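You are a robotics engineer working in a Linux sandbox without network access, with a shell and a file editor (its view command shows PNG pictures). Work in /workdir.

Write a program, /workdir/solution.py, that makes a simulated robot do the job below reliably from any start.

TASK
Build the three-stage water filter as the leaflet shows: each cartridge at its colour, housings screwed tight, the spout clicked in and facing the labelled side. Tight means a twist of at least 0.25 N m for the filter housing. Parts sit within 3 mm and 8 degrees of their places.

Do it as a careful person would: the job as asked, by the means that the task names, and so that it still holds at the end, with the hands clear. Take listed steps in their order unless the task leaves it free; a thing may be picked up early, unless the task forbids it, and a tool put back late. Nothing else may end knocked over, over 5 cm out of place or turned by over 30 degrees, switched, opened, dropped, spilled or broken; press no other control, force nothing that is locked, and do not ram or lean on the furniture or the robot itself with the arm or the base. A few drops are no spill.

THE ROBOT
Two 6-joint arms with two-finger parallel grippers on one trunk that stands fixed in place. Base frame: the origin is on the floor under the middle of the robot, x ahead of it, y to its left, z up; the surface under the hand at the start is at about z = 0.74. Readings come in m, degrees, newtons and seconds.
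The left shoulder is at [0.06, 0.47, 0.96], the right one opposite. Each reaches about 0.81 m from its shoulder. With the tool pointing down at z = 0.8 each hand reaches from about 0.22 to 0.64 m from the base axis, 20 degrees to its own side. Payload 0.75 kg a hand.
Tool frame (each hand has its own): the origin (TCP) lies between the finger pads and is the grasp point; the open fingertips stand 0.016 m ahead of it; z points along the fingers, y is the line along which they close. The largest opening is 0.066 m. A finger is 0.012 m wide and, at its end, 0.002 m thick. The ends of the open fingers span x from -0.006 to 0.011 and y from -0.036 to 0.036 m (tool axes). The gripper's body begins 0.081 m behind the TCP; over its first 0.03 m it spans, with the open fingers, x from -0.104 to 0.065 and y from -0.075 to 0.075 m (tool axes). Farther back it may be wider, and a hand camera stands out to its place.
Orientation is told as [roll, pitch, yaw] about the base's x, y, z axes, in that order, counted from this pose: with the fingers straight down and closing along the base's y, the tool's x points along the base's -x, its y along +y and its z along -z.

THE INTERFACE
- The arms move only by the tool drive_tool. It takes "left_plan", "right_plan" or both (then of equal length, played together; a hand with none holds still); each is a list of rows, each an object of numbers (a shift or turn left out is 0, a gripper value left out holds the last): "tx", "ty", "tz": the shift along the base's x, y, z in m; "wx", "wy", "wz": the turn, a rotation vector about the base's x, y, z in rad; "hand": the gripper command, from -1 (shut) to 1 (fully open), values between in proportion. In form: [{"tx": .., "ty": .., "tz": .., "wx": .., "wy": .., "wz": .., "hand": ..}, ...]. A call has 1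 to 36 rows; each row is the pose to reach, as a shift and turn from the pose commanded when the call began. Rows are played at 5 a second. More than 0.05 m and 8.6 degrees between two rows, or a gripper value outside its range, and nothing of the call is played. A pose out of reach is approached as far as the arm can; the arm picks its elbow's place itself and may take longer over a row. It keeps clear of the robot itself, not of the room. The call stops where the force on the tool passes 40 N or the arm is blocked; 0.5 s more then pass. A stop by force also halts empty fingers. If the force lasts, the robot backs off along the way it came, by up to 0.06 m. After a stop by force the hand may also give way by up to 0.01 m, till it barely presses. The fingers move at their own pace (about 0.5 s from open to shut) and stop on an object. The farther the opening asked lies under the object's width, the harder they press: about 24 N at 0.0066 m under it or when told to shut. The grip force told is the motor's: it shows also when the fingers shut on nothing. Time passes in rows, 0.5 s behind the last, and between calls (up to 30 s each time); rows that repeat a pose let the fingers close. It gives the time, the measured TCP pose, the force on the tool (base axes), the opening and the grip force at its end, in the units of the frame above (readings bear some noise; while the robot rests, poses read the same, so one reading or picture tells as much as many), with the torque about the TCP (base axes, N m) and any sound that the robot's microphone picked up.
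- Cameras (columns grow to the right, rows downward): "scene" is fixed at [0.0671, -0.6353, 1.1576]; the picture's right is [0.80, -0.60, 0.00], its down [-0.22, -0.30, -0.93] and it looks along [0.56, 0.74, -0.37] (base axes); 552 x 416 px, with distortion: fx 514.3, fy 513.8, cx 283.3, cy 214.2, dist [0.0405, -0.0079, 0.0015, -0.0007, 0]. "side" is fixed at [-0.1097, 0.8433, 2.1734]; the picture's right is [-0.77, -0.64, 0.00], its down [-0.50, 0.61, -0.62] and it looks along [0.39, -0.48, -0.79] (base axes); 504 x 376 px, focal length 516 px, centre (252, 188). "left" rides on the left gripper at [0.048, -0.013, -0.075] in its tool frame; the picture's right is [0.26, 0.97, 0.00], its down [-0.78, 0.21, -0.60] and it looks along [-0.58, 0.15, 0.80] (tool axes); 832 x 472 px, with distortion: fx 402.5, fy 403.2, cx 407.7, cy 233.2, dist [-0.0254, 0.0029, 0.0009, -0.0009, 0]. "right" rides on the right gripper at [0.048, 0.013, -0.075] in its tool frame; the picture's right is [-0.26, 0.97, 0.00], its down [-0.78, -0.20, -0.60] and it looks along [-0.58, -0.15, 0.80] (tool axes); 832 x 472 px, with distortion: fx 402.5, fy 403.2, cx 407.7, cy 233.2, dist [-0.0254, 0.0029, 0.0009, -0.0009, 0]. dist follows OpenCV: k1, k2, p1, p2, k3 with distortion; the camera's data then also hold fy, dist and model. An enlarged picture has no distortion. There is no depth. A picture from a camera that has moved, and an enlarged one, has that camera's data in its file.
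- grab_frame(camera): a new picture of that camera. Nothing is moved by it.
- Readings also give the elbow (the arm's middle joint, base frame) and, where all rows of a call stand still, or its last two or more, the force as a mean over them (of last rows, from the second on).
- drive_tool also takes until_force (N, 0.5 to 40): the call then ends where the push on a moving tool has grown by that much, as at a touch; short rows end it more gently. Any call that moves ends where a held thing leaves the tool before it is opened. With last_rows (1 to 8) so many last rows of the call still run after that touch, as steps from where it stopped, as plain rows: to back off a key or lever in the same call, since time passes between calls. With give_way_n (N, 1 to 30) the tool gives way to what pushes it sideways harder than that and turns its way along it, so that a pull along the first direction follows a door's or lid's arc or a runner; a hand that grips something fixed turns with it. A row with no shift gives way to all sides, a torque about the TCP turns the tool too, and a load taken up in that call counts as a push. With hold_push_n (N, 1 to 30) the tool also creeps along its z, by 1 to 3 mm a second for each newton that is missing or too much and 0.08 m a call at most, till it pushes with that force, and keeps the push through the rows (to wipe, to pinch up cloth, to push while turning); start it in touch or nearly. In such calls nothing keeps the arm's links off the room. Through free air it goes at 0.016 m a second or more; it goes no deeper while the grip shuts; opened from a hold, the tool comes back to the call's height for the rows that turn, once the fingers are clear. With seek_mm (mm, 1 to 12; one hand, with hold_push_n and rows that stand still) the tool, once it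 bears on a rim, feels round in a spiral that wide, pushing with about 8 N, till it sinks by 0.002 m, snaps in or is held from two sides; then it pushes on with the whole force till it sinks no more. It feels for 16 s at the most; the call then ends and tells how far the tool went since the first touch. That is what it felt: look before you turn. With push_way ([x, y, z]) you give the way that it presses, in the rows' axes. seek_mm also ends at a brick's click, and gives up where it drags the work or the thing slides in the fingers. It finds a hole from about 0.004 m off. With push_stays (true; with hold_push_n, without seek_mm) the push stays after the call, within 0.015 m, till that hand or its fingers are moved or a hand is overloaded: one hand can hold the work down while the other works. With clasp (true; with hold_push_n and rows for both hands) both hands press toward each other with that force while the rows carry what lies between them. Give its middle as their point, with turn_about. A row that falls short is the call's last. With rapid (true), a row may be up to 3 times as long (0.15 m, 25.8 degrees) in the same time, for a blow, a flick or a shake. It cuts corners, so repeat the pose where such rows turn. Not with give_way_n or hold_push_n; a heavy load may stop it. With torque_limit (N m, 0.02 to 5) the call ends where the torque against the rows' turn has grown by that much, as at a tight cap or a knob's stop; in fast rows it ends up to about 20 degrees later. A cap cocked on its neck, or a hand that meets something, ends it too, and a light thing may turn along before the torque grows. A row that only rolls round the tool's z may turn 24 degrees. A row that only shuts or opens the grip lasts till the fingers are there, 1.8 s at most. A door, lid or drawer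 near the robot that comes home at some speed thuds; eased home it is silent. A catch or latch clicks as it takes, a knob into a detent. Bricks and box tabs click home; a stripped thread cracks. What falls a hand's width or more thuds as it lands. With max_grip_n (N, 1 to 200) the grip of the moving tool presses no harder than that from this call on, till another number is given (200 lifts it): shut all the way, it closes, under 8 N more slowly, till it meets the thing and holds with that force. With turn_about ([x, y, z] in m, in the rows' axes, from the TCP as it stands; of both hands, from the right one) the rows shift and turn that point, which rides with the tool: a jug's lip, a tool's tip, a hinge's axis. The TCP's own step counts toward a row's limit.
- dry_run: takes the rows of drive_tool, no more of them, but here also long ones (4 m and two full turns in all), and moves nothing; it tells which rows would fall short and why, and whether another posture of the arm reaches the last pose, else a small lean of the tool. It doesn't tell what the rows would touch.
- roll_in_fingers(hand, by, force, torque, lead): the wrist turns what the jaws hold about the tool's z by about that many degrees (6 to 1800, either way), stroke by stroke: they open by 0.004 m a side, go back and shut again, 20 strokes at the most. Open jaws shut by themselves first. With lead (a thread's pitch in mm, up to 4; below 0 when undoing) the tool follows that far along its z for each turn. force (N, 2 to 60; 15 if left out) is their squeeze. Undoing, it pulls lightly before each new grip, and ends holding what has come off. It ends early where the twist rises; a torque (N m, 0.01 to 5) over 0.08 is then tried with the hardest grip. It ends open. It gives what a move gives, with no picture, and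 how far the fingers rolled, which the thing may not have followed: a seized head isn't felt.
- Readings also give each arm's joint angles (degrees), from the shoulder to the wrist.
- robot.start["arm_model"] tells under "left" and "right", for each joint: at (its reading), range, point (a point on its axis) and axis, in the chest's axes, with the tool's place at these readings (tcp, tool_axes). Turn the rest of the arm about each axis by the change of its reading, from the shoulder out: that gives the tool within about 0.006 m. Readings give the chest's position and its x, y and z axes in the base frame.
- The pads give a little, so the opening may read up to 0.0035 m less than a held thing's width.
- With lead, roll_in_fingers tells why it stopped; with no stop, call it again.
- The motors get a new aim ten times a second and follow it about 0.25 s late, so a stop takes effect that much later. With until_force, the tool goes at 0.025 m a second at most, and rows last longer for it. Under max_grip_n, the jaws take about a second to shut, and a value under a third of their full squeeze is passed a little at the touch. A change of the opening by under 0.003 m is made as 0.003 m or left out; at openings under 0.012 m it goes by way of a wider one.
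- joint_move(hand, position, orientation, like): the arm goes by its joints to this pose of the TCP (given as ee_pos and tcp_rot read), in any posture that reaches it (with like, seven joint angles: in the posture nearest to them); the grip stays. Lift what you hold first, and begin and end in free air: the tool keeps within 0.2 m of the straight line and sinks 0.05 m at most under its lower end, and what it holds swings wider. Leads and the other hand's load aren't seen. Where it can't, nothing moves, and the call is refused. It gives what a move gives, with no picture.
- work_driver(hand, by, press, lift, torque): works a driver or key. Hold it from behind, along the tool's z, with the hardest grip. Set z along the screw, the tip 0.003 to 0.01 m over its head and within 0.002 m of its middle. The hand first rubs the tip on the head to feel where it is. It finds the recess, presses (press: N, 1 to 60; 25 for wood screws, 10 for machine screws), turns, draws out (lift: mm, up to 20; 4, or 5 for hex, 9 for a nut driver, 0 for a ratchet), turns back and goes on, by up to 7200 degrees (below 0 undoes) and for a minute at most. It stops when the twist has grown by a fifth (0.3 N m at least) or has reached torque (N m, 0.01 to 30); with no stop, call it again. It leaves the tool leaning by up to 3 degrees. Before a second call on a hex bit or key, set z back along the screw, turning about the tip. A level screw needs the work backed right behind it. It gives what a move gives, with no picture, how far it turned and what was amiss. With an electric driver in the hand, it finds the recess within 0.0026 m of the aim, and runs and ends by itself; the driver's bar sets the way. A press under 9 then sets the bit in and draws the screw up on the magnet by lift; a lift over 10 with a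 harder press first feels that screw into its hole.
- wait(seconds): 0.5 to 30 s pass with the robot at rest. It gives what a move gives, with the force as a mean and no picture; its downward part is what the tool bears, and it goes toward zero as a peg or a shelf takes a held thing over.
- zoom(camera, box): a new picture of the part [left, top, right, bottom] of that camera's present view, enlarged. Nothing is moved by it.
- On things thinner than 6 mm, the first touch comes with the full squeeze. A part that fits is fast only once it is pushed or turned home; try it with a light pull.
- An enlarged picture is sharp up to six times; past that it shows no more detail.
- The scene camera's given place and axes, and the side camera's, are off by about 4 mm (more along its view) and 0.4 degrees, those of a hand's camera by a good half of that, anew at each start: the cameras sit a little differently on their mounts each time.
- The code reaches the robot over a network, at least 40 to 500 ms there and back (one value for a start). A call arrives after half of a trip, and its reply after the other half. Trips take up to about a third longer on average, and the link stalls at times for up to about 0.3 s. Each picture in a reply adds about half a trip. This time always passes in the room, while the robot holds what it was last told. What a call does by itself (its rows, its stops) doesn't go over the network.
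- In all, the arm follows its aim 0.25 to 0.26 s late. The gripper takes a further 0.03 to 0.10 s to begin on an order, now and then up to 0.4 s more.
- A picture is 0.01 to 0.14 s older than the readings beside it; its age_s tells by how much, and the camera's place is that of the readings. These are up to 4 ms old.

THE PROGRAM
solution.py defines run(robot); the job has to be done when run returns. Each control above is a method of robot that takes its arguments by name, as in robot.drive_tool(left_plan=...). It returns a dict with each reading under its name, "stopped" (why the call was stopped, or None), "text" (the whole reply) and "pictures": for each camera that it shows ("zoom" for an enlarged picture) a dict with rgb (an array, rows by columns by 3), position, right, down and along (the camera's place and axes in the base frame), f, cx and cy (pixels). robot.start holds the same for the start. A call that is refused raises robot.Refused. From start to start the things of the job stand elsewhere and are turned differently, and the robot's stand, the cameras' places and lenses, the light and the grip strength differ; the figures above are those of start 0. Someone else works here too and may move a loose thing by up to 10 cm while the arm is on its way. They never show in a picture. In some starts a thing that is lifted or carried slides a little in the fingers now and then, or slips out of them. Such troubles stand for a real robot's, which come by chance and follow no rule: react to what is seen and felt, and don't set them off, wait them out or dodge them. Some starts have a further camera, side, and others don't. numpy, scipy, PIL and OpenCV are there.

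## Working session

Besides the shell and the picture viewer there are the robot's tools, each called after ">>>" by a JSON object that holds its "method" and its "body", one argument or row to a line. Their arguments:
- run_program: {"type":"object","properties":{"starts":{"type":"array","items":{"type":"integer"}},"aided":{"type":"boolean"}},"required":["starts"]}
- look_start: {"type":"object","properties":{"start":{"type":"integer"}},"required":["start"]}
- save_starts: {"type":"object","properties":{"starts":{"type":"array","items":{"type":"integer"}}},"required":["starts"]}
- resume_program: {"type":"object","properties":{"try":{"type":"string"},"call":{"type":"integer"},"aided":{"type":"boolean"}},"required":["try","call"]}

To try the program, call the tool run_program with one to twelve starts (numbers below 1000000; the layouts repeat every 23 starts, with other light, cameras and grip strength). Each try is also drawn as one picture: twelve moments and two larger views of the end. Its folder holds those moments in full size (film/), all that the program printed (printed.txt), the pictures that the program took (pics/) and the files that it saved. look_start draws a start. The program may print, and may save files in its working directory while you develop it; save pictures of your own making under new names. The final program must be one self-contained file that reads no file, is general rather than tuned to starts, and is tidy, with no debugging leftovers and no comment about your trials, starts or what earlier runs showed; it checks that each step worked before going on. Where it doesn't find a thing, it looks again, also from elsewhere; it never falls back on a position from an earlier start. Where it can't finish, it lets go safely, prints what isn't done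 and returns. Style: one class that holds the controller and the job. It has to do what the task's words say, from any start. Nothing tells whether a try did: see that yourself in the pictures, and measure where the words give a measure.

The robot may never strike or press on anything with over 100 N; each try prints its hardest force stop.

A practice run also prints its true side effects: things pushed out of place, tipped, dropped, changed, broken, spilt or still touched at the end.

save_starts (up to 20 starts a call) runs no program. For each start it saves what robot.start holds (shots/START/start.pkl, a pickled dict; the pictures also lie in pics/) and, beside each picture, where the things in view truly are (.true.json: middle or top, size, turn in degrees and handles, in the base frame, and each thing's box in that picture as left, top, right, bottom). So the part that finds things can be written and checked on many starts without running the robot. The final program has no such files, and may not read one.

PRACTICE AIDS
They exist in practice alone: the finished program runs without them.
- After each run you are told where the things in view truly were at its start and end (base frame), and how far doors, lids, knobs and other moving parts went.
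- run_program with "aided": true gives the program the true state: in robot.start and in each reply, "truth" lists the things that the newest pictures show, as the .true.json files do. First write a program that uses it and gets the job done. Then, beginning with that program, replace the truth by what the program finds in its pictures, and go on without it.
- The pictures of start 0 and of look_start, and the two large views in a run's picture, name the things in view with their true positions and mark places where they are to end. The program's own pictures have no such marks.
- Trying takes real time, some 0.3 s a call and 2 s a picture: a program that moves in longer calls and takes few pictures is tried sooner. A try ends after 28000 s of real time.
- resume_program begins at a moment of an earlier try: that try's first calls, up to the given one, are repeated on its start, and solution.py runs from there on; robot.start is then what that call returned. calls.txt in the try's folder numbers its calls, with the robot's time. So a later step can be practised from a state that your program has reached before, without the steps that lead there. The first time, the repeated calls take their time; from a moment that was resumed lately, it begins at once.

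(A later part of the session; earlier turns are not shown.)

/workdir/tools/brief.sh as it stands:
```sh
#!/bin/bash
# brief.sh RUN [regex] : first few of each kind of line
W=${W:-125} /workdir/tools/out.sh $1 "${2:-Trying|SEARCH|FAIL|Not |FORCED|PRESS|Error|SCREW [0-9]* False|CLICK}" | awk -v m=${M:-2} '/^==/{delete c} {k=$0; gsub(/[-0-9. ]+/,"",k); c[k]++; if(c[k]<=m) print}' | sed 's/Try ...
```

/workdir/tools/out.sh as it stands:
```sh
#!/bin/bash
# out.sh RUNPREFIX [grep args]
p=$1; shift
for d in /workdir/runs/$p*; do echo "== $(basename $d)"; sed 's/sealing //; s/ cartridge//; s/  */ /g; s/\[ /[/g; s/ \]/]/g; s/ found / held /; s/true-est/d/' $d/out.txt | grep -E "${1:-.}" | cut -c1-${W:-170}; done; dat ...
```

>>> {"method": "run_program", "body": {
  "starts": [2,5,7,47,52,57],
  "aided": true
}}

```text
start 2: the program ran to its end; ended at 4591 s after 1250 calls; force stops 2, the hardest at 44 N; side effects: trio spout is still touched; picture: runs/033_start2/film.png
truly, at the start (base frame, m): filter base middle [0.565, 0.04, 0.77], turned 94.0 degrees; sealing ring middle [0.48, 0.319, 0.753], turned -93.0 degrees; white filter cartridge middle [0.66, 0.406, 0.79], turned -93.0 degrees; sealing ring middle [0.568, 0.315, 0.753], turned -93.0 degrees; black filter cartridge middle [0.484, 0.414, 0.79], turned -93.0 degrees; sealing ring middle [0.656, 0.311, 0.753], turned -93.0 degrees; orange filter cartridge middle [0.572, 0.41, 0.79], turned -93.0 degrees; filter housing middle [0.474, -0.239, 0.772], turned -103.0 degrees; filter housing middle [0.577, -0.221, 0.801], turned -93.0 degrees; filter housing middle [0.665, -0.225, 0.801], turned -93.0 degrees; filter spout middle [0.571, -0.321, 0.818], turned -93.0 degrees; cartridge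 tray middle [0.57, 0.36, 0.747], turned -93.0 degrees; housing tray middle [0.575, -0.266, 0.751], turned -93.0 degrees
truly, at the end (base frame, m): filter base middle [0.345, 0.009, 0.77], turned -121.0 degrees; sealing ring middle [0.313, -0.042, 0.771], turned -77.0 degrees; white filter cartridge middle [0.4, 0.101, 0.831], turned -114.0 degrees; sealing ring middle [0.356, 0.03, 0.771], turned -136.0 degrees; black filter cartridge middle [0.358, 0.03, 0.831], turned -163.0 degrees; sealing ring middle [0.399, 0.102, 0.771], turned -130.0 degrees; orange filter cartridge middle [0.314, -0.042, 0.831], turned -133.0 degrees; filter housing middle [0.314, -0.042, 0.831], turned -59.0 degrees; filter housing middle [0.4, 0.102, 0.831], turned -44.0 degrees; filter housing middle [0.357, 0.03, 0.831], turned -59.0 degrees; filter spout middle [0.047, 0.071, 0.841], turned 114.0 degrees; housing tray middle [0.576, -0.266, 0.751], turned -93.0 degrees; cartridge tray middle [0.57, 0.36, 0.747], turned -92.0 degrees

start 5: the program ran to its end; ended at 1655 s after 659 calls; force stops 0; side effects: none; picture: runs/033_start5/film.png
truly, at the start (base frame, m): filter base middle [0.484, -0.076, 0.77], turned 11.0 degrees; sealing ring middle [0.46, 0.239, 0.753], turned -93.0 degrees; white filter cartridge middle [0.64, 0.325, 0.79], turned -93.0 degrees; sealing ring middle [0.548, 0.234, 0.753], turned -93.0 degrees; black filter cartridge middle [0.465, 0.333, 0.79], turned -93.0 degrees; sealing ring middle [0.636, 0.23, 0.753], turned -93.0 degrees; orange filter cartridge middle [0.553, 0.329, 0.79], turned -93.0 degrees; filter housing middle [0.399, -0.311, 0.768], turned 97.0 degrees; filter housing middle [0.58, -0.317, 0.801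], turned -91.0 degrees; filter housing middle [0.668, -0.319, 0.801], turned -91.0 degrees; filter spout middle [0.577, -0.417, 0.818], turned -91.0 degrees
truly, at the end (base frame, m): filter base middle [0.348, -0.067, 0.77], turned -45.0 degrees; sealing ring middle [0.391, -0.109, 0.771], turned 151.0 degrees; white filter cartridge middle [0.272, 0.01, 0.831], turned -162.0 degrees; sealing ring middle [0.331, -0.049, 0.771], turned -137.0 degrees; black filter cartridge middle [0.331, -0.05, 0.831], turned -12.0 degrees; sealing ring middle [0.273, 0.01, 0.771], turned -131.0 degrees; orange filter cartridge middle [0.39, -0.11, 0.831], turned -62.0 degrees; filter housing middle [0.391, -0.11, 0.831], turned -71.0 degrees; filter housing middle [0.273, 0.01, 0.831], turned -74.0 degrees; filter housing middle [0.332, -0.05, 0.831], turned -3.0 degrees; filter spout middle [0.415, -0.175, 0.846], turned -47.0 degrees; housing tray middle [0.579, -0.362, 0.751], turned -91.0 degrees; cartridge tray middle [0.549, 0.28, 0.747], turned -93.0 degrees

start 7: the program ran to its end; ended at 2616 s after 1025 calls; force stops 2, the hardest at 53 N; side effects: none; picture: runs/033_start7/film.png
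truly, at the start (base frame, m): filter base middle [0.599, 0.035, 0.77], turned 71.0 degrees; sealing ring middle [0.464, 0.331, 0.753], turned -94.0 degrees; white filter cartridge middle [0.646, 0.414, 0.79], turned -94.0 degrees; sealing ring middle [0.552, 0.325, 0.753], turned -94.0 degrees; black filter cartridge middle [0.47, 0.426, 0.79], turned -94.0 degrees; sealing ring middle [0.64, 0.319, 0.753], turned -94.0 degrees; orange filter cartridge middle [0.558, 0.42, 0.79], turned -94.0 degrees; filter housing middle [0.492, -0.257, 0.772], turned 2.0 degrees; filter housing middle [0.546, -0.24, 0.801], turned -98.0 degrees; filter housing middle [0.634, -0.252, 0.801], turned -98.0 degrees; filter spout middle [0.532, -0.339, 0.818], turned -98.0 degrees; cartridge tray middle [0.555, 0.37, 0.747], turned -94.0 degrees; housing tray middle [0.541, -0.285, 0.751], turned -98.0 degrees
truly, at the end (base frame, m): filter base middle [0.33, 0.011, 0.77], turned -65.0 degrees; sealing ring middle [0.355, -0.043, 0.771], turned 82.0 degrees; white filter cartridge middle [0.285, 0.109, 0.831], turned 166.0 degrees; sealing ring middle [0.32, 0.033, 0.771], turned -137.0 degrees; black filter cartridge middle [0.32, 0.033, 0.831], turned -145.0 degrees; sealing ring middle [0.285, 0.11, 0.771], turned -141.0 degrees; orange filter cartridge middle [0.355, -0.043, 0.831], turned -169.0 degrees; filter housing middle [0.355, -0.043, 0.831], turned -157.0 degrees; filter housing middle [0.285, 0.109, 0.831], turned 12.0 degrees; filter housing middle [0.32, 0.033, 0.831], turned -34.0 degrees; filter spout middle [0.356, -0.114, 0.846], turned -67.0 degrees; cartridge tray middle [0.555, 0.37, 0.747], turned -94.0 degrees; housing tray middle [0.533, -0.291,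 0.751], turned -101.0 degrees

start 47: the program ran to its end; ended at 2579 s after 848 calls; force stops 0; side effects: none; picture: runs/033_start47/film.png
truly, at the start (base frame, m): filter base middle [0.523, 0.011, 0.77], turned -13.0 degrees; sealing ring middle [0.476, 0.309, 0.753], turned -81.0 degrees; white filter cartridge middle [0.634, 0.431, 0.79], turned -81.0 degrees; sealing ring middle [0.563, 0.323, 0.753], turned -81.0 degrees; black filter cartridge middle [0.461, 0.403, 0.79], turned -81.0 degrees; sealing ring middle [0.65, 0.338, 0.753], turned -81.0 degrees; orange filter cartridge middle [0.548, 0.417, 0.79], turned -81.0 degrees; filter housing middle [0.465, -0.304, 0.772], turned 87.0 degrees; filter housing middle [0.566, -0.239, 0.801], turned -87.0 degrees; filter housing middle [0.654, -0.235, 0.801], turned -87.0 degrees; filter spout middle [0.569, -0.339, 0.818], turned -87.0 degrees
truly, at the end (base frame, m): filter base middle [0.329, -0.009, 0.77], turned -58.0 degrees; sealing ring middle [0.361, -0.059, 0.771], turned 151.0 degrees; white filter cartridge middle [0.271, 0.082, 0.831], turned -138.0 degrees; sealing ring middle [0.316, 0.012, 0.771], turned -125.0 degrees; black filter cartridge middle [0.316, 0.012, 0.831], turned 121.0 degrees; sealing ring middle [0.271, 0.083, 0.771], turned -175.0 degrees; orange filter cartridge middle [0.36, -0.06, 0.831], turned -64.0 degrees; filter housing middle [0.361, -0.059, 0.831], turned -34.0 degrees; filter housing middle [0.271, 0.083, 0.831], turned -14.0 degrees; filter housing middle [0.316, 0.012, 0.831], turned -18.0 degrees; filter spout middle [0.37, -0.129, 0.846], turned -61.0 degrees; cartridge tray middle [0.555, 0.368, 0.747], turned -80.0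 degrees; housing tray middle [0.568, -0.284, 0.751], turned -87.0 degrees

start 52: the program ran to its end; ended at 1667 s after 605 calls; force stops 0; side effects: none; picture: runs/033_start52/film.png
truly, at the start (base frame, m): filter base middle [0.522, 0.082, 0.77], turned -9.0 degrees; sealing ring middle [0.467, 0.291, 0.753], turned -94.0 degrees; white filter cartridge middle [0.65, 0.373, 0.79], turned -94.0 degrees; sealing ring middle [0.555, 0.285, 0.753], turned -94.0 degrees; black filter cartridge middle [0.474, 0.386, 0.79], turned -94.0 degrees; sealing ring middle [0.643, 0.278, 0.753], turned -94.0 degrees; orange filter cartridge middle [0.562, 0.379, 0.79], turned -94.0 degrees; filter housing middle [0.471, -0.286, 0.772], turned 84.0 degrees; filter housing middle [0.573, -0.222, 0.801], turned -96.0 degrees; filter housing middle [0.661, -0.232, 0.801], turned -96.0 degrees; filter spout middle [0.561, -0.321, 0.818], turned -96.0 degrees; cartridge tray middle [0.558, 0.329, 0.747], turned -94.0 degrees
truly, at the end (base frame, m): filter base middle [0.352, 0.004, 0.77], turned -52.0 degrees; sealing ring middle [0.39, -0.043, 0.771], turned 137.0 degrees; white filter cartridge middle [0.286, 0.089, 0.831], turned -176.0 degrees; sealing ring middle [0.337, 0.024, 0.771], turned -131.0 degrees; black filter cartridge middle [0.338, 0.023, 0.831], turned -105.0 degrees; sealing ring middle [0.285, 0.09, 0.771], turned -133.0 degrees; orange filter cartridge middle [0.389, -0.043, 0.831], turned -166.0 degrees; filter housing middle [0.389, -0.043, 0.831], turned -68.0 degrees; filter housing middle [0.286, 0.089, 0.831], turned -72.0 degrees; filter housing middle [0.337, 0.023, 0.831], turned -11.0 degrees; filter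 spout middle [0.407, -0.114, 0.846], turned -48.0 degrees; cartridge tray middle [0.558, 0.33, 0.747], turned -94.0 degrees; housing tray middle [0.568, -0.267, 0.751], turned -96.0 degrees

start 57: the program ran to its end; ended at 1366 s after 566 calls; force stops 0; side effects: none; picture: runs/033_start57/film.png
truly, at the start (base frame, m): filter base middle [0.52, 0.038, 0.77], turned -41.0 degrees; sealing ring middle [0.471, 0.321, 0.753], turned -81.0 degrees; white filter cartridge middle [0.63, 0.443, 0.79], turned -81.0 degrees; sealing ring middle [0.558, 0.335, 0.753], turned -81.0 degrees; black filter cartridge middle [0.456, 0.415, 0.79], turned -81.0 degrees; sealing ring middle [0.645, 0.349, 0.753], turned -81.0 degrees; orange filter cartridge middle [0.543, 0.429, 0.79], turned -81.0 degrees; filter housing middle [0.447, -0.252, 0.772], turned -93.0 degrees; filter housing middle [0.551, -0.206, 0.801], turned -91.0 degrees; filter housing middle [0.639, -0.207, 0.801], turned -91.0 degrees; filter spout middle [0.549, -0.306, 0.818], turned -91.0 degrees; housing tray middle [0.551, -0.251, 0.751], turned -91.0 degrees; cartridge tray middle [0.551, 0.38, 0.747], turned -81.0 degrees
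truly, at the end (base frame, m): filter base middle [0.32, 0.014, 0.77], turned -63.0 degrees; sealing ring middle [0.348, -0.039, 0.771], turned -46.0 degrees; white filter cartridge middle [0.27, 0.111, 0.831], turned -151.0 degrees; sealing ring middle [0.309, 0.036, 0.771], turned -132.0 degrees; black filter cartridge middle [0.309, 0.036, 0.831], turned -89.0 degrees; sealing ring middle [0.27, 0.111, 0.771], turned -125.0 degrees; orange filter cartridge middle [0.347, -0.038, 0.831], turned -155.0 degrees; filter housing middle [0.347, -0.039, 0.831], turned -59.0 degrees; filter housing middle [0.271, 0.11, 0.831], turned -11.0 degrees; filter housing middle [0.309, 0.036, 0.831], turned -33.0 degrees; filter spout middle [0.351, -0.11, 0.846], turned -63.0 degrees; cartridge tray middle [0.551, 0.38, 0.747], turned -81.0 degrees; housing tray middle [0.551, -0.251, 0.751], turned -91.0 degrees
```

```bash
cd /workdir && ls && wc -l src/*.py && M=2 W=125 tools/brief.sh 033_start2 'Trying|SEARCH|FAIL|Not |STOP|PRESS|Error|SCREW [0-9]* False|LOWER|BACK|DRAW' | head -80
```

```text
dev
pics
runs
shots
solution.py
src
start0
tmp
tools
  161 src/10_geometry.py
  107 src/20_arm.py
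  124 src/30_dots.py
  123 src/40_kinds.py
  187 src/50_outline.py
   39 src/55_slide.py
  182 src/60_motion.py
  141 src/70_looking.py
  107 src/75_stock.py
   68 src/80_base.py
  298 src/85_parts.py
   88 src/90_job.py
 1625 total
== 033_start2
STOP l 144 [52.9 29.3 45.8] q6 118 w 46.2 24.1 F [3.2, -3.9, 0.6] tz 0.05 stopped: stopped in row 13 (left hand): the force o
PRESS 256
! the white has slipped in the fingers.
STOP l 423 [-170.4 -110. 88.7] q6 36 w 36.2 23.4 F [5.3, -10.1, -0.2] tz 0.0 stopped: stopped in row 25 (left hand): the forc
! stopped in row 25 (left hand): the force on the tool passed its limit at 44 N (the readings are from afte
! a move would leave the arm's reach.
 rec 471 pick white FAIL v1 e-0.04 c0.00 est [-283.7 -105.5 64.9] t134.3 d [-150.2 -187.9 -45.9] t90.0
! the white is no longer where it was.
 rec 497 spot white FAIL v2 e0.02 c0.87 est [-308.6 -32.2 17.3] t65.0 d [-125.3 -261.2 1.7] t90.0
SEARCH 497 white
 rec 509 spot white FAIL v5 e0.08 c0.94 est [-308.6 -32.2 17.3] t65.0 d [-125.3 -261.2 1.7] t90.0
 rec 566 held white FAIL v1 e0.36 c0.77 est [-109. 0.2 95.6] t0.5 d [-0.4 -0.6 0.4] t179.0
 LOWER 698 housing 3 True
 LOWER 789 housing 3 False
DRAW 851 [0.39 0.38] sag 2.7
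! the spout isn't in the fingers.
SEARCH 854 spout
 rec 866 spot spout FAIL v5 e-0.01 c0.61 est [111.5 24.3 74.5] t0.0 yaw -148.7 d [-11.1 -311.7 26.5] t93.0
 rec 876 spot spout FAIL v5 e0.03 c0.50 est [111.5 24.3 74.5] t0.0 yaw -148.7 d [-11.1 -311.7 26.5] t93.0
SEARCH 895 spout
! the spout isn't to be seen.
! the spout isn't to be seen.
! the spout isn't seen well enough.
 def search(s,part): print('SEARCH',s.robot.n,part.kind.name); super().search(part)
 if s.n>=Log.cap: raise TimeoutError('call cap')
TimeoutError: call cap
03:39
```

```bash
cd /workdir && wc -l tmp/new1.txt && grep -c . tmp/new1.txt && grep -E 'FAIL|!' tmp/new1.txt | cut -c1-200 | head -40; pgrep -af fakenew
```

```text
90 tmp/new1.txt
90
118 OK [ 489.   33. -154.] [ 334.  -11. -120.] .. rL0/0_15 rL0/0_15 rL20/0_15 oL10/10_62 bL0/0_62 wL30/30_62 hR30/30_84 hR20/20_72 hLR51/40_104 !e is no clear way for the arm. sR0/0o122
```

```bash
cd /workdir && cat src/85_parts.py src/90_job.py
```

```text
    # Handling parts

    def plan_hold(self, part, start, goals, rise):
        """The best arm, side and grip with which to take the part from the start and lower it to one of the goals; None
        if no grip serves at both ends."""
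        kind, options = part.kind, []
        stances = (kind.turns[:, None] @ kind.slants).reshape(-1, 1, 4, 4)
        picks, puts = start @ stances @ kind.holds, goals[:, None] @ kind.holds
        sight = np.pi - tilt(kind.holds @ CAMERA_MOUNT["left"])
        awkward = kind.costs + 0.5 * (np.pi - tilt(kind.holds))
        if kind is RING:
            awkward = awkward + 0.4 * abs(picks[..., Z, Y]) + 3 * (picks[..., :3, Y] @ part.bar) ** 2
        else:
            awkward = awkward + 2 * abs(picks[..., Z, Y]) + 0.4 * abs(sight - 60 * DEG)
        ways = (picks, -(kind.depths[:, None] + 0.03) * picks[..., :3, Z]), (picks, 0.04 * UP), (puts, rise * UP)
        for arm in self.arms.values():
            reach, lift, put = (self.ease(arm, tools, back, kind.opening, [part]) for tools, back in ways)
            ease = np.minimum(np.minimum(reach, lift), put.max(0, initial=0))
            merit = np.where(ease > 0.1, ease + 0.1 * (reach + lift) - awkward, -np.inf)
            options.append((merit.max(), arm, *np.unravel_index(merit.argmax(), merit.shape)))
        merit, arm, stance, hold = max(options, key=lambda option: option[0])
        return (arm, stances[stance, 0], hold) if merit > -np.inf else None

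    def resting_places(self, part, rests):
        """Poses in which the part would have room on the table."""
        spots = self.random.uniform([0.28, -0.45, -np.pi], [0.56, 0.45, np.pi], (1500, 3))
        places = flat_pose(spots) @ self.random.choice(rests, len(spots))
        room = distance_to(self.surroundings(part), apply(places, part.kind.marks), 0.04).min(1)
        return places[np.argsort(-room, kind="stable")[:250]]

    def stopovers(self, part, goals, rise, reachable):
        """Resting places that can be reached now, and from which the part could be taken to one of the goals."""
        places = (T @ part.kind.turns for T in self.resting_places(part, part.kind.rests[part.kind is SPOUT:]))
        useful = (place for place in places if reachable(place) and self.plan_hold(part, place[0], goals, rise))
        return np.reshape([*islice(useful, 6)], (-1, 4, 4))

    def can_put(self, arm, goals, rise):
        return self.ease(arm, goals @ inverse(arm.grasp), rise * UP, arm.held.kind.opening, ()).max(initial=0) > 0

    def carry(self, part, goals, rise):
        """Takes the part to one of the goals or, if the grip has to be changed for that, to a stopover; whether it got to
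        the goal."""
        arm = self.holder()
        if arm and (arm.held is not part or arm.fumbles > (8 if part.kind is SPOUT else 3)):
            self.set_down(arm)
            return False
        if not arm:
            def plan_for(places, height=HOVER):
                return self.plan_hold(part, part.pose, places, height)

            plan = plan_for(goals, rise)
            if not plan and plan_for(part.pose @ part.kind.turns):
                plan = plan_for(self.stopovers(part, goals, rise, plan_for))
            if not plan:
                self.pull_clear(part)
                return False
            arm = self.pick(part, *plan)
            if part.kind is SPOUT and tilt(part.pose) < 10 * DEG:
                self.draw_out(arm)
            else:
                self.shift(arm, (max(rise, 0.04) if norm(gap(part.pose, goals[0])[:2]) < 0.02 else 0.04) * UP, 0.25)
        arm.fumbles += 1
        if self.can_put(arm, goals, rise):
            self.put(arm, goals, rise)
            return True
        self.measure_held(arm)
        self.set_down(arm, self.stopovers(part, goals, rise, lambda places: self.can_put(arm, places, HOVER)))
        return False

    def holder(self):
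        return next((arm for arm in self.arms.values() if arm.held), None)

    def pick(self, part, arm, stance, hold):
        kind = part.kind
        aim, depth = stance @ kind.holds[hold], kind.depths[hold]
        self.make_way(arm)
        arm.opening = kind.opening
        self.travel(arm, part.pose @ aim @ pose(place=-(depth + 0.03) * UP))
        if not self.recognise(part, [part.pose], [self.look(arm, apply(part.pose, kind.marks))], 1 * MM, 0.3):
            raise RuntimeError(f"the {kind.name} is no longer where it was")
        for back in (depth + 8 * MM, 0):
            T = part.pose @ aim @ pose(place=-back * UP)
            self.glide(arm, T, 0.3)
            self.settle(arm, T, FINGERTIP, 1.1 * MM)
        self.grip(arm, 0)
        arm.held, arm.grasp, arm.fumbles = part, inverse(kind.holds[hold]), 0
        part.tight, self.snapped = None, False
        self.check_grip(arm)
        return arm

    def draw_out(self, arm):
        """Sets the spout upright and lifts it out of its sleeve; puts it back if the tray is felt or seen to come along."""
        part, start = arm.held, self.tool(arm, arm.goal)
        tray = min((thing for thing in self.things if thing.kind is TRAY), key=lambda thing: norm(gap(thing.pose, start)[:3]))
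        self.glide(arm, pose(rot(Z, bearing(part.pose[:, X])), part.pose[:3, 3]) @ inverse(arm.grasp), 0.1)
        before = edge_match(TRAY.edges, tray.pose, [self.look(arm)], 2 * MM)
        self.shift(arm, 0.04 * UP, 0.15)
        after = edge_match(TRAY.edges, tray.pose, [self.look(arm)], 2 * MM)
        sag = gap(self.tool(arm, arm.goal), self.tool(arm))[Z]
        if sag > (5 + part.tries / 2) * MM or sag > part.tries / 2 * MM and after < before / 2 - 0.05:
            self.glide(arm, start, 0.15)
            arm.held = None
            self.let_go(arm, SPOUT.opening)
            raise RuntimeError("the spout sticks in its sleeve")

    def check_grip(self, arm):
        part = arm.held
        part.pose = self.tool(arm) @ arm.grasp
        if not max(part.kind.width - 6 * MM, 0.7 * MM) < arm.width < part.kind.width + 4 * MM:
            arm.held, part.pose, self.lost = None, pose(place=[*part.pose[:2, 3], TABLE]), part
            raise RuntimeError(f"the {part.kind.name} isn't in the fingers")

    def measure_held(self, arm):
        """Finds how the part sits in the fingers. Unless the hand's own camera leaves no doubt, the other hand looks too."""
        self.check_grip(arm)
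        part, kind, other = arm.held, arm.held.kind, self.arms[OTHER[arm.hand]]
        marks = apply(part.pose, kind.marks)
        points = np.vstack([marks + 0.012 * side * (self.tool(arm)[:3, X] + UP) for side in (-1, 1)])
        views = [self.look(arm, points)]
        tool = self.tool(arm)

        def found(least_edges):
            guesses = [tool @ arm.grasp, *slipped_poses(kind, tool, arm.grasp, views, self.random)[:3]]
            return self.recognise(part, guesses, views, 4 * MM, least_edges)

        if kind is HOUSING or kind is SPOUT or not found(0.5) or norm(apply(part.pose, kind.marks) - marks).mean() > 5 * MM:
            for _ in range(2):
                self.take_vantage(other, points, distances=(0.18, 0.36), slopes=(0.2, 0.75), ignore=[part])
                views.append(self.look(other, points))
                views[-1].free &= free_of_fingers(views[-1], tool, arm.width)
            self.park(other)
            self.check_grip(arm)
            if not found(0.38):
                raise RuntimeError(f"the {kind.name} isn't seen in the fingers")
        arm.grasp = inverse(tool) @ part.pose

    def line_up(self, arm, goal, tolerance):
        T = goal @ inverse(arm.grasp)
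        if self.ease(arm, T[None], 0 * UP, arm.width, ())[0] < -0.3:
            raise RuntimeError(f"the {arm.held.kind.name} has slipped in the fingers")
        self.glide(arm, T, 0.2)
        self.settle(arm, T, arm.grasp[:3, 3], tolerance)

    def lower(self, arm, goal, depth, speed, slack, **options):
        """Lowers the held part to the goal, and again if it strays by more than the slack and catches; whether it got down."""
        for again in (True, True, True, False):
            self.shift(arm, -depth * UP, speed, **options)
            miss = gap(self.tool(arm) @ arm.grasp, goal)[:3]
            if miss[Z] < 4.5 * MM or norm(miss[:2]) < slack or not again:
                return miss[Z] < 5.5 * MM
            self.shift(arm, depth * UP - miss * [0.6, 0.6, 0], 0.1)

    def put(self, arm, goals, rise):
        """Brings the held part over the easiest of the goals, lines it up just above what guides it, and lowers it."""
        part, kind, tools = arm.held, arm.held.kind, goals @ inverse(arm.grasp)
        goal = goals[np.argmax(self.ease(arm, tools, rise * UP, kind.opening, ()) - 0.01 * norm(self.posture(arm, tools) - arm.q))]
        self.make_way(arm)
        self.travel(arm, moved(goal, rise * UP) @ inverse(arm.grasp))
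        self.measure_held(arm)
        above = rise - HOVER + 4 * MM
        entered = max(above - 13 * MM, 0)
        near = min(entered, 16 * MM)
        offset = circle(5)[2 * part.tries % 5] * np.clip(part.tries - 2, 0, 3) * 0.5 * MM
        self.line_up(arm, moved(goal, offset + above * UP), 1.6 * MM if kind is HOUSING else 0.9 * MM)
        try:
            if not self.lower(arm, moved(goal, offset + entered * UP), above - entered, 0.1, 0.8 * MM):
                raise RuntimeError(f"the {kind.name} doesn't go on")
            self.shift(arm, (near - entered) * UP, 0.2)
            self.measure_held(arm)
            if abs(gap(self.tool(arm) @ arm.grasp, moved(goal, near * UP))[:3] * [1, 1, 0.6]).max() > 7 * MM:
                raise RuntimeError(f"the {kind.name} has slipped in the fingers")
            self.line_up(arm, moved(goal, near * UP), 1.5 * MM)
        except RuntimeError:
            self.shift(arm, (rise - gap(self.tool(arm) @ arm.grasp, goal)[Z]) * UP, 0.2)
            raise
        self.lower(arm, goal, near, 0.04, 2.2 * MM, push=-2 * UP)
        part.pose = moved(goal, (RING.seat - RING.release) * UP) if kind is RING else self.tool(arm) @ arm.grasp
        arm.held = None
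        self.let_go(arm, kind.opening)

    def set_down(self, arm, places=()):
        """Puts the held part on the table, at one of the places if there are any."""
        part, kind = arm.held, arm.held.kind
        if not len(places):
            places = (self.resting_places(part, kind.rests)[:80, None] @ kind.turns[::2]).reshape(-1, 4, 4)
        tools = places @ inverse(arm.grasp)
        ease = self.ease(arm, tools, HOVER * UP, kind.opening, ())
        T = tools[np.argmax(ease + 2 * (ease > 0) - 2 * abs(tools[:, Z, Y]))]
        self.travel(arm, moved(T, HOVER * UP))
        self.shift(arm, -HOVER * UP, 0.1, push=-2 * UP)
        part.pose, arm.held = T @ arm.grasp, None
        self.let_go(arm, kind.opening)

    def let_go(self, arm, opening):
        """Opens the fingers and takes them away upward or, if they would catch on something there, backward."""
        self.grip(arm, opening)
        T, options = self.tool(arm, arm.goal), []
        for way, merit in ((UP, 3 * MM), (-T[:3, Z], 0)):
            path = self.line(arm, T, moved(T, 0.065 * way))
            path = filled([arm.goal, arm.goal, *path[joint_margin(path) > -1 * DEG]])
            options.append((self.clearance(arm, path, opening).clip(None, 1 * MM).min() + merit, path))
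        self.follow(arm, max(options, key=lambda option: option[0])[1], 0.3)

    def withdraw(self):
        """Notes a lost part, and takes an empty hand off whatever it may touch."""
        for arm in self.arms.values():
            self.anchor(arm)
            if arm.held:
                with suppress(RuntimeError):
                    self.check_grip(arm)
            if not arm.held and self.clearance(arm, arm.q) < 8 * MM:
                self.let_go(arm, min(arm.width + 16 * MM, WIDE))

    # Driving parts home

    def approach(self, part, tools, opening, awkward=0):
        """Lines up the better arm a little above the easiest of the tool poses."""
        arms = list(self.arms.values())
        ease = np.array([self.ease(arm, tools, 0.04 * UP, opening, [part, self.base]) for arm in arms])
        if ease.max() < -0.1:
            raise RuntimeError(f"the {part.kind.name} can't be reached")
        hand, best = np.unravel_index(np.where(ease < -0.1, -np.inf, ease - awkward).argmax(), ease.shape)
        arm, T = arms[hand], tools[best]
        arm.opening = opening
        self.make_way(arm)
        self.travel(arm, moved(T, 0.04 * UP))
        self.settle(arm, moved(T, 0.04 * UP), FINGERTIP)
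        return arm

    def pull_clear(self, part):
        """Draws a lying part along under the fingertips, away from what it lies against."""
        marks, middle = apply(part.pose, part.kind.marks), centre(part.kind, part.pose)
        if np.ptp(marks[:, Z]) > 0.085:
            raise RuntimeError(f"the {part.kind.name} can't be reached")
        room = distance_to(self.surroundings(part), marks + 0.02 * circle(24)[:, None], 0.03)
        way = circle(24)[np.argmax(room.min(1) + room.mean(1) - 0.03 * abs(circle(24) @ part.pose[:3, Z]) - 0.002 * circle(24)[:, X])]
        top = xyz(*middle[:2], middle[Z] + part.kind.width / 2 - 2 * MM) - 0.25 * part.kind.width * way
        tools = pose(rot(Z, bearing(way)), top) @ holds((0, 0, 0), range(-50, 51, 10), (3, 0, 16))
        arm = self.approach(part, tools, 50 * MM, np.pi - tilt(tools))
        self.shift(arm, -0.04 * UP, 0.15, push=-3 * UP)
        self.shift(arm, 0.04 * way, 0.06, push=-3 * UP)
        part.pose = moved(part.pose, 0.02 * way)
        self.let_go(arm, arm.opening)

    def press_ring(self, part, seat):
        """Pushes the ring down with a finger on either side of the neck, one of them where the ring is highest."""
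        tools = ((seat @ SPINS)[:, None] @ holds((0, 0, 4), [0, 10, 20], (3, 0, 16))).reshape(-1, 4, 4)
        askew = abs(dot(tools[:, :2, X], unit(part.pose[:2, Z])))
        arm = self.approach(part, tools, 50 * MM, 0.5 * askew + np.pi - tilt(tools))
        self.shift(arm, -0.04 * UP, 0.15, push=-4 * UP)
        self.shift(arm, 0.04 * UP)
        part.pose = seat

    def roll(self, arm, angle, speed, pitch=0, **options):
        """Turns the wrist to the angle, following a thread down; whether a limit on the twist ended that."""
        end = self.posture(arm, moved(self.tool(arm, arm.goal), (arm.goal[5] - angle) / (2 * np.pi) * pitch * UP))
        try:
            self.follow(arm, [np.r_[end[:5], angle]], speed, **options)
        except RuntimeError as stop:
            if "torque" not in str(stop):
                raise
            return True
        return False

    def stroke(self, arm, seat, span, speed, limit):
        """Takes a new grip on a housing's cap and turns it; whether the twist rose to the limit."""
        self.roll(arm, -span, 1)
        self.settle(arm, pose(self.tool(arm, arm.goal)[:3, :3], [*seat[:2, 3], self.tool(arm)[Z, 3]]))
        self.grip(arm, 0)
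        if abs(arm.width - HOUSING.width) > 6 * MM:
            raise RuntimeError("the fingers missed the housing's cap")
        reached = self.roll(arm, span, speed, PITCH, torque_limit=limit)
        self.grip(arm, WIDE)
        return reached

    def screw(self, part, seat):
        """Runs the housing down its thread and tightens it; whether it took more than the twist that is asked."""
        arm = self.approach(part, pose(place=[*seat[:2, 3], part.pose[Z, 3]]) @ SPINS @ HOUSING.holds[0], WIDE)
        self.shift(arm, -0.04 * UP, 0.3)
        tight = any(self.stroke(arm, seat, 150 * DEG, 0.8, 0.15) and self.stroke(arm, seat, 20 * DEG, 0.3, limit)
                    for limit in (0.4, 0.4, 0.4, 0.4, 0.35, 0.3))
        part.pose = seat
        self.let_go(arm, WIDE)
        return tight

    def click(self, part):
        """Presses on the spout's bend toward its foot, harder and harder; whether it was heard to snap in."""
        crest = part.pose @ pose(ACROSS, [37 * MM, 0, SPOUT.height])
        tools = crest @ holds((0, 0, 0), range(-30, 31, 10), (3, 0, 16))
        arm = self.approach(part, tools, 20 * MM, np.pi - tilt(tools))
        self.shift(arm, -0.04 * UP, 0.15)
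        way = unit(apply(part.pose, 18 * MM * UP) - crest[:3, 3])
        for force in range(8, 49, 4):
            if not self.snapped:
                self.follow(arm, [arm.goal], 0.1, push=force * way)
        self.shift(arm, 0.04 * UP, 0.2)
        return self.snapped

    # The job

    def fit(self, part):
        """Takes the next step with the part, going by where it is seen; whether it is home."""
        kind, held = part.kind, any(arm.held is part for arm in self.arms.values())
        if not held:
            self.locate(part)
        place, seat = max(self.seats(part).items(), key=lambda option: norm(gap(part.pose, option[1])[:2]) < 0.02)
        miss, play = gap(part.pose, seat), kind.release - kind.seat
        if (held or part.tight is False or norm(miss[:2]) > (3 * MM if kind is HOUSING and miss[Z] > 5 * MM else 6 * MM)
                or abs(miss[Z]) > play + 11 * MM or tilt(part.pose) > 25 * DEG or kind is SPOUT and abs(miss[5]) > 6 * DEG):
            if part.place is not None:
                part.place = None
                raise RuntimeError(f"the {kind.name} doesn't sit right")
            if not self.reopen() and self.carry(part, moved(seat, play * UP) @ kind.turns, kind.entry - kind.release + HOVER):
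                part.place = place
            return False
        part.place = place
        if kind is RING and miss[Z] > 2.2 * MM:
            self.press_ring(part, seat)
        elif kind is HOUSING and (miss[Z] > 3 * MM or not part.tight):
            part.tight = self.screw(part, seat)
        elif kind is SPOUT and not self.snapped:
            self.click(part)
        else:
            return miss[Z] < 3 * MM
        return False

    def reopen(self):
        """After trouble, fitted parts with no housing over them may have moved; whether any have to be seen to again."""
        feet = np.array([part.pose[:3, 3] for part in self.parts if part.kind is HOUSING])
        exposed = [part for part in self.parts
                   if part.home and part.kind.name in self.doubted and norm(feet - part.pose[:3, 3]).min() > 0.03]
        for part in exposed:
            part.home, part.tries = False, 0
        self.doubted.clear()
        return bool(exposed)

    def advance(self):
        """Takes a step with the first part that isn't home; whether there is nothing more that can be done."""
        part = next((part for part in self.parts if not part.home), None)
        if not part or part.tries > 24:
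            return True
        part.tries += 1
        part.home = self.fit(part)
        return False

    def recover(self):
        self.withdraw()
        lost, self.lost = self.lost, None
        if lost:
            self.search(lost)
        if self.parts:
            self.check_base()

    def persist(self, step, limit):
        """Repeats the step till it tells that it is done, and recovers from any trouble on the way."""
        upset = False
        for _ in range(limit):
            try:
                if upset:
                    self.recover()
                upset = False
                if step():
                    return True
            except self.troubles as trouble:
                print(f"Trying again, since {trouble}.")
                self.doubted.update(kind.name for kind in CARTRIDGES)
                upset = True
        return False

    def run(self):
        if self.persist(self.take_stock, 5) and self.persist(self.fetch_base, 25):
            self.persist(self.advance, 150)
        left = [part.kind.name for part in self.parts if not part.home] if self.parts else ["all parts"]
        print(f"Not fitted: {', '.join(left)}." if left else "The filter is built.")
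        with suppress(*self.troubles):
            self.withdraw()
        for arm in self.arms.values():
            with suppress(*self.troubles):
                if arm.held:
                    self.set_down(arm, self.resting_places(arm.held))
                self.park(arm)


def run(robot):
    FilterBuilder(robot).run()
```

```bash
cd /workdir && W=170 tools/out.sh 033_start2 | sed -n '1,400p' | grep -n '' | tail -120 | cut -c1-190
```

```text
117: rec 664 inspect housing OK v2 e0.73 c0.61 est [-107.1 -0.5 91.1] t0.2 d [-1.4 0.6 -0.1] t0.0
118:HOME 664 housing
119: rec 669 inspect housing OK v2 e0.78 c0.65 est [37.9 395.2 61.4] t0.3 d [-1.3 0.1 -0.4] t0.0
120:HOLD 669 housing right lean 30/30 camz -0.5 z84 q [22. 52. 58. -1. 41. 3.] slant 0
121: rec 684 held housing OK v3 e0.64 c0.64 est [-23.1 -1.7 224.1] t0.6 d [0.3 0.8 -4.1] t1.0
122: rec 695 held housing OK v3 e0.54 c0.52 est [-22.9 -0.7 110.8] t0.9 d [-0.4 0.7 -1.8] t1.0
123: LOWER 698 housing 3 True
124: rec 707 inspect housing OK v2 e0.66 c0.73 est [-22.4 -0.5 99.9] t0.2 d [-1.5 1.4 0.1] t0.0
125:SCREW 746 True 0.15 0.15 0.15! 0.4!
126: rec 750 inspect housing OK v2 e0.73 c0.62 est [-22.5 -0.5 91.4] t0.1 d [-1.3 1.4 -0.4] t0.0
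127:HOME 750 housing
128: rec 756 inspect housing OK v2 e0.74 c0.67 est [148.3 239.2 31.] t89.8 d [-1.8 0.5 1.] t90.0
129:HOLD 756 housing right lean 20/70 camz 0.9 z72 q [36. 51. 67. -14. 78. 144.] slant 0
130: rec 775 held housing OK v3 e0.67 c0.60 est [63.5 3.2 219.1] t0.5 d [-1.4 0.3 -1.1] t0.0
131: rec 787 held housing OK v3 e0.67 c0.49 est [60.3 -0.6 109.7] t0.9 d [-2.9 0.1 -0.7] t1.0
132: LOWER 789 housing 3 False
133: rec 798 inspect housing OK v2 e0.69 c0.63 est [60.5 6.7 100.1] t4.1 d [-1.4 -0.3 0.9] t4.0
134:SCREW 831 True 0.15 0.15 0.15! 0.4!
135: rec 835 inspect housing OK v2 e0.69 c0.64 est [61.7 -0.5 91.6] t0.1 d [-2.1 0.2 -0.6] t0.0
136:HOME 835 housing
137: rec 839 inspect spout OK v2 e0.77 c0.43 est [168.3 365.4 76.9] t2.3 yaw 28.8 d [-1.8 -1.7 1.1] t2.0
138:HOLD 839 spout right lean 12/10 camz -0.2 z122 q [17. 37. 72. -5. 60. 22.] slant -0
139:DRAW 851 [0.39 0.38] sag 2.7
140:Trying again, since the spout isn't in the fingers.
141:SEARCH 854 spout
142: rec 866 spot spout FAIL v5 e-0.01 c0.61 est [111.5 24.3 74.5] t0.0 yaw -148.7 d [-11.1 -311.7 26.5] t93.0
143: rec 876 spot spout FAIL v5 e0.03 c0.50 est [111.5 24.3 74.5] t0.0 yaw -148.7 d [-11.1 -311.7 26.5] t93.0
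144: rec 887 spot spout OK v5 e0.41 c0.65 est [-162.8 300.5 54.3] t90.1 yaw -150.0 d [263.1 -587.8 46.7] t93.0
145: rec 891 spot base OK v2 e0.55 c0.64 est [-0. 0. 30.5] t0.9 d [0. 0. -0.5] t0.0
146: rec 895 spot spout FAIL v2 e0.16 c0.24 est [-163.6 301. 54.3] t90.1 yaw -150.2 d [263.9 -588.4 46.7] t93.0
147:SEARCH 895 spout
148: rec 906 spot spout FAIL v5 e-0.07 c0.06 est [-163.6 301. 54.3] t90.1 yaw -150.2 d [263.9 -588.4 46.7] t93.0
149: rec 916 spot spout FAIL v5 e-0.00 c0.10 est [-163.6 301. 54.3] t90.1 yaw -150.2 d [263.9 -588.4 46.7] t93.0
150: rec 926 spot spout FAIL v5 e0.13 c0.12 est [-163.6 301. 54.3] t90.1 yaw -150.2 d [263.9 -588.4 46.7] t93.0
151: rec 937 spot spout FAIL v5 e0.03 c0.01 est [-163.6 301. 54.3] t90.1 yaw -150.2 d [263.9 -588.4 46.7] t93.0
152: rec 948 spot spout FAIL v5 e-0.00 c0.00 est [-163.6 301. 54.3] t90.1 yaw -150.2 d [263.9 -588.4 46.7] t93.0
153:Trying again, since the spout isn't to be seen.
154: rec 954 spot base OK v2 e0.58 c0.63 est [0. 0. 30.5] t0.7 d [-0. 0. -0.5] t0.0
155: rec 959 spot spout FAIL v2 e-0.02 c0.03 est [-163.6 301. 54.3] t90.1 yaw -150.2 d [263.9 -588.4 46.7] t93.0
156:SEARCH 959 spout
157: rec 970 spot spout FAIL v5 e0.07 c0.22 est [-163.6 301. 54.3] t90.1 yaw -150.2 d [263.9 -588.4 46.7] t93.0
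158: rec 980 spot spout FAIL v5 e-0.01 c0.18 est [-163.6 301. 54.3] t90.1 yaw -150.2 d [263.9 -588.4 46.7] t93.0
159: rec 990 spot spout FAIL v5 e-0.05 c0.15 est [-163.6 301. 54.3] t90.1 yaw -150.2 d [263.9 -588.4 46.7] t93.0
160: rec 1002 spot spout FAIL v5 e0.00 c0.16 est [-163.6 301. 54.3] t90.1 yaw -150.2 d [263.9 -588.4 46.7] t93.0
161: rec 1013 spot spout FAIL v5 e0.00 c0.00 est [-163.6 301. 54.3] t90.1 yaw -150.2 d [263.9 -588.4 46.7] t93.0
162:Trying again, since the spout isn't to be seen.
163: rec 1021 spot base OK v2 e0.55 c0.54 est [0. 0. 30.5] t0.8 d [-0. 0. -0.5] t0.0
164: rec 1025 spot spout FAIL v2 e-0.04 c0.02 est [-163.6 301. 54.3] t90.1 yaw -150.2 d [263.9 -588.4 46.7] t93.0
165:SEARCH 1025 spout
166: rec 1036 spot spout FAIL v5 e0.03 c0.22 est [-163.6 301. 54.3] t90.1 yaw -150.2 d [263.9 -588.4 46.7] t93.0
167: rec 1047 spot spout FAIL v5 e0.10 c0.20 est [-163.6 301. 54.3] t90.1 yaw -150.2 d [263.9 -588.4 46.7] t93.0
168: rec 1057 spot spout FAIL v5 e-0.05 c0.19 est [-163.6 301. 54.3] t90.1 yaw -150.2 d [263.9 -588.4 46.7] t93.0
169: rec 1069 spot spout FAIL v5 e-0.04 c0.31 est [-163.6 301. 54.3] t90.1 yaw -150.2 d [263.9 -588.4 46.7] t93.0
170: rec 1081 spot spout FAIL v5 e0.01 c0.00 est [-163.6 301. 54.3] t90.1 yaw -150.2 d [263.9 -588.4 46.7] t93.0
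171:Trying again, since the spout isn't to be seen.
172: rec 1088 spot base OK v2 e0.57 c0.64 est [-0. 0. 30.5] t0.8 d [0. 0. -0.5] t0.0
173: rec 1093 spot spout FAIL v2 e-0.00 c0.19 est [-163.6 301. 54.3] t90.1 yaw -150.2 d [263.9 -588.4 46.7] t93.0
174:SEARCH 1093 spout
175: rec 1104 spot spout FAIL v5 e-0.06 c0.08 est [-163.6 301. 54.3] t90.1 yaw -150.2 d [263.9 -588.4 46.7] t93.0
176: rec 1114 spot spout FAIL v5 e0.11 c0.38 est [-163.6 301. 54.3] t90.1 yaw -150.2 d [263.9 -588.4 46.7] t93.0
177: rec 1125 spot spout FAIL v5 e-0.01 c0.38 est [-163.6 301. 54.3] t90.1 yaw -150.2 d [263.9 -588.4 46.7] t93.0
178: rec 1137 spot spout FAIL v5 e-0.06 c0.00 est [-163.6 301. 54.3] t90.1 yaw -150.2 d [263.9 -588.4 46.7] t93.0
179: rec 1148 spot spout FAIL v5 e-0.03 c0.10 est [-163.6 301. 54.3] t90.1 yaw -150.2 d [263.9 -588.4 46.7] t93.0
180:Trying again, since the spout isn't to be seen.
181: rec 1154 spot base OK v2 e0.55 c0.58 est [-0. 0. 30.5] t0.9 d [0. 0. -0.5] t0.0
182: rec 1158 spot spout FAIL v2 e-0.04 c0.47 est [-163.6 301. 54.3] t90.1 yaw -150.2 d [263.9 -588.4 46.7] t93.0
183:SEARCH 1158 spout
184: rec 1169 spot spout FAIL v5 e-0.08 c0.04 est [-163.6 301. 54.3] t90.1 yaw -150.2 d [263.9 -588.4 46.7] t93.0
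185: rec 1181 spot spout FAIL v5 e0.09 c0.53 est [-163.6 301. 54.3] t90.1 yaw -150.2 d [263.9 -588.4 46.7] t93.0
186: rec 1191 spot spout OK v5 e0.53 c0.63 est [-20.6 360.7 60.9] t85.9 yaw 37.6 d [120.9 -648.1 40.1] t93.0
187: rec 1195 spot spout FAIL v2 e-0.04 c0.18 est [-20.6 360.7 60.9] t85.9 yaw 37.6 d [120.9 -648.1 40.1] t93.0
188:Trying again, since the spout isn't seen well enough.
189: rec 1201 spot base OK v2 e0.53 c0.53 est [-0. 0. 30.5] t1.1 d [0. 0. -0.5] t0.0
190: rec 1205 spot spout FAIL v2 e0.19 c0.28 est [-20.6 360.7 60.9] t85.9 yaw 37.6 d [120.9 -648.1 40.1] t93.0
191:SEARCH 1205 spout
192: rec 1216 spot spout FAIL v5 e0.02 c0.24 est [-20.6 360.7 60.9] t85.9 yaw 37.6 d [120.9 -648.1 40.1] t93.0
193: rec 1226 spot spout FAIL v5 e-0.03 c0.20 est [-20.6 360.7 60.9] t85.9 yaw 37.6 d [120.9 -648.1 40.1] t93.0
194: rec 1236 spot spout FAIL v5 e0.15 c0.30 est [-20.6 360.7 60.9] t85.9 yaw 37.6 d [120.9 -648.1 40.1] t93.0
195: rec 1248 spot spout FAIL v5 e-0.04 c0.31 est [-20.6 360.7 60.9] t85.9 yaw 37.6 d [120.9 -648.1 40.1] t93.0
196:Traceback (most recent call last):
197: File "solution.py", line 5, in run
198: try: c.run()
199: ~~~~~^^
200: File "/workdir/dev/prog.py", line 1612, in run
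201: self.persist(self.advance, 150)
202: ~~~~~~~~~~~~^^^^^^^^^^^^^^^^^^^
203: File "/workdir/dev/devc.py", line 37, in persist
204: s.tag={'take_stock':'explore','fetch_base':'drag'}.get(step.__name__,'job'); ok=super().persist(step,*a)
205: ~~~~~~~~~~~~~~~^^^^^^^^^
206: File "/workdir/dev/prog.py", line 1602, in persist
207: if step():
208: ~~~~^^
209: File "/workdir/dev/prog.py", line 1583, in advance
210: part.home = self.fit(part)
211: ~~~~~~~~^^^^^^
212: File "/workdir/dev/devc.py", line 40, in fit
213: ok=super().fit(part); ok and print('HOME',s.robot.n,part.kind.name); return ok
214: File "/workdir/dev/prog.py", line 1545, in fit
215: self.locate(part)
216: ~~~~~~~~~~~^^^^^^
217: File "/workdir/dev/prog.py", line 1132, in locate
218: self.search(part)
219: ~~~~~~~~~~~^^^^^^
220: File "/workdir/dev/devc.py", line 45, in search
221: def search(s,part): print('SEARCH',s.robot.n,part.kind.name); super().search(part)
222: ~~~~~~~~~~~~~~^^^^^^
223: File "/workdir/dev/prog.py", line 1114, in search
224: views = self.survey(self.onlooker(middle), middle, reach, 5)
225: File "/workdir/dev/prog.py", line 990, in survey
226: views.append(self.look(arm))
227: ~~~~~~~~~^^^^^
228: File "/workdir/dev/prog.py", line 952, in look
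229: return self.develop(arm, self.robot.grab_frame(camera=arm.hand)["pictures"][arm.hand])
230: ~~~~~~~~~~~~~~~~~~~~~^^^^^^^^^^^^^^^^^
231: File "/workdir/dev/devc.py", line 25, in f
232: if s.n>=Log.cap: raise TimeoutError('call cap')
233: ^^^^^^^^^^^^^^^^^^^^^^^^^^^^^^
234:TimeoutError: call cap
235:cpu 1164 calls 1250 t 4590
236:03:39
```

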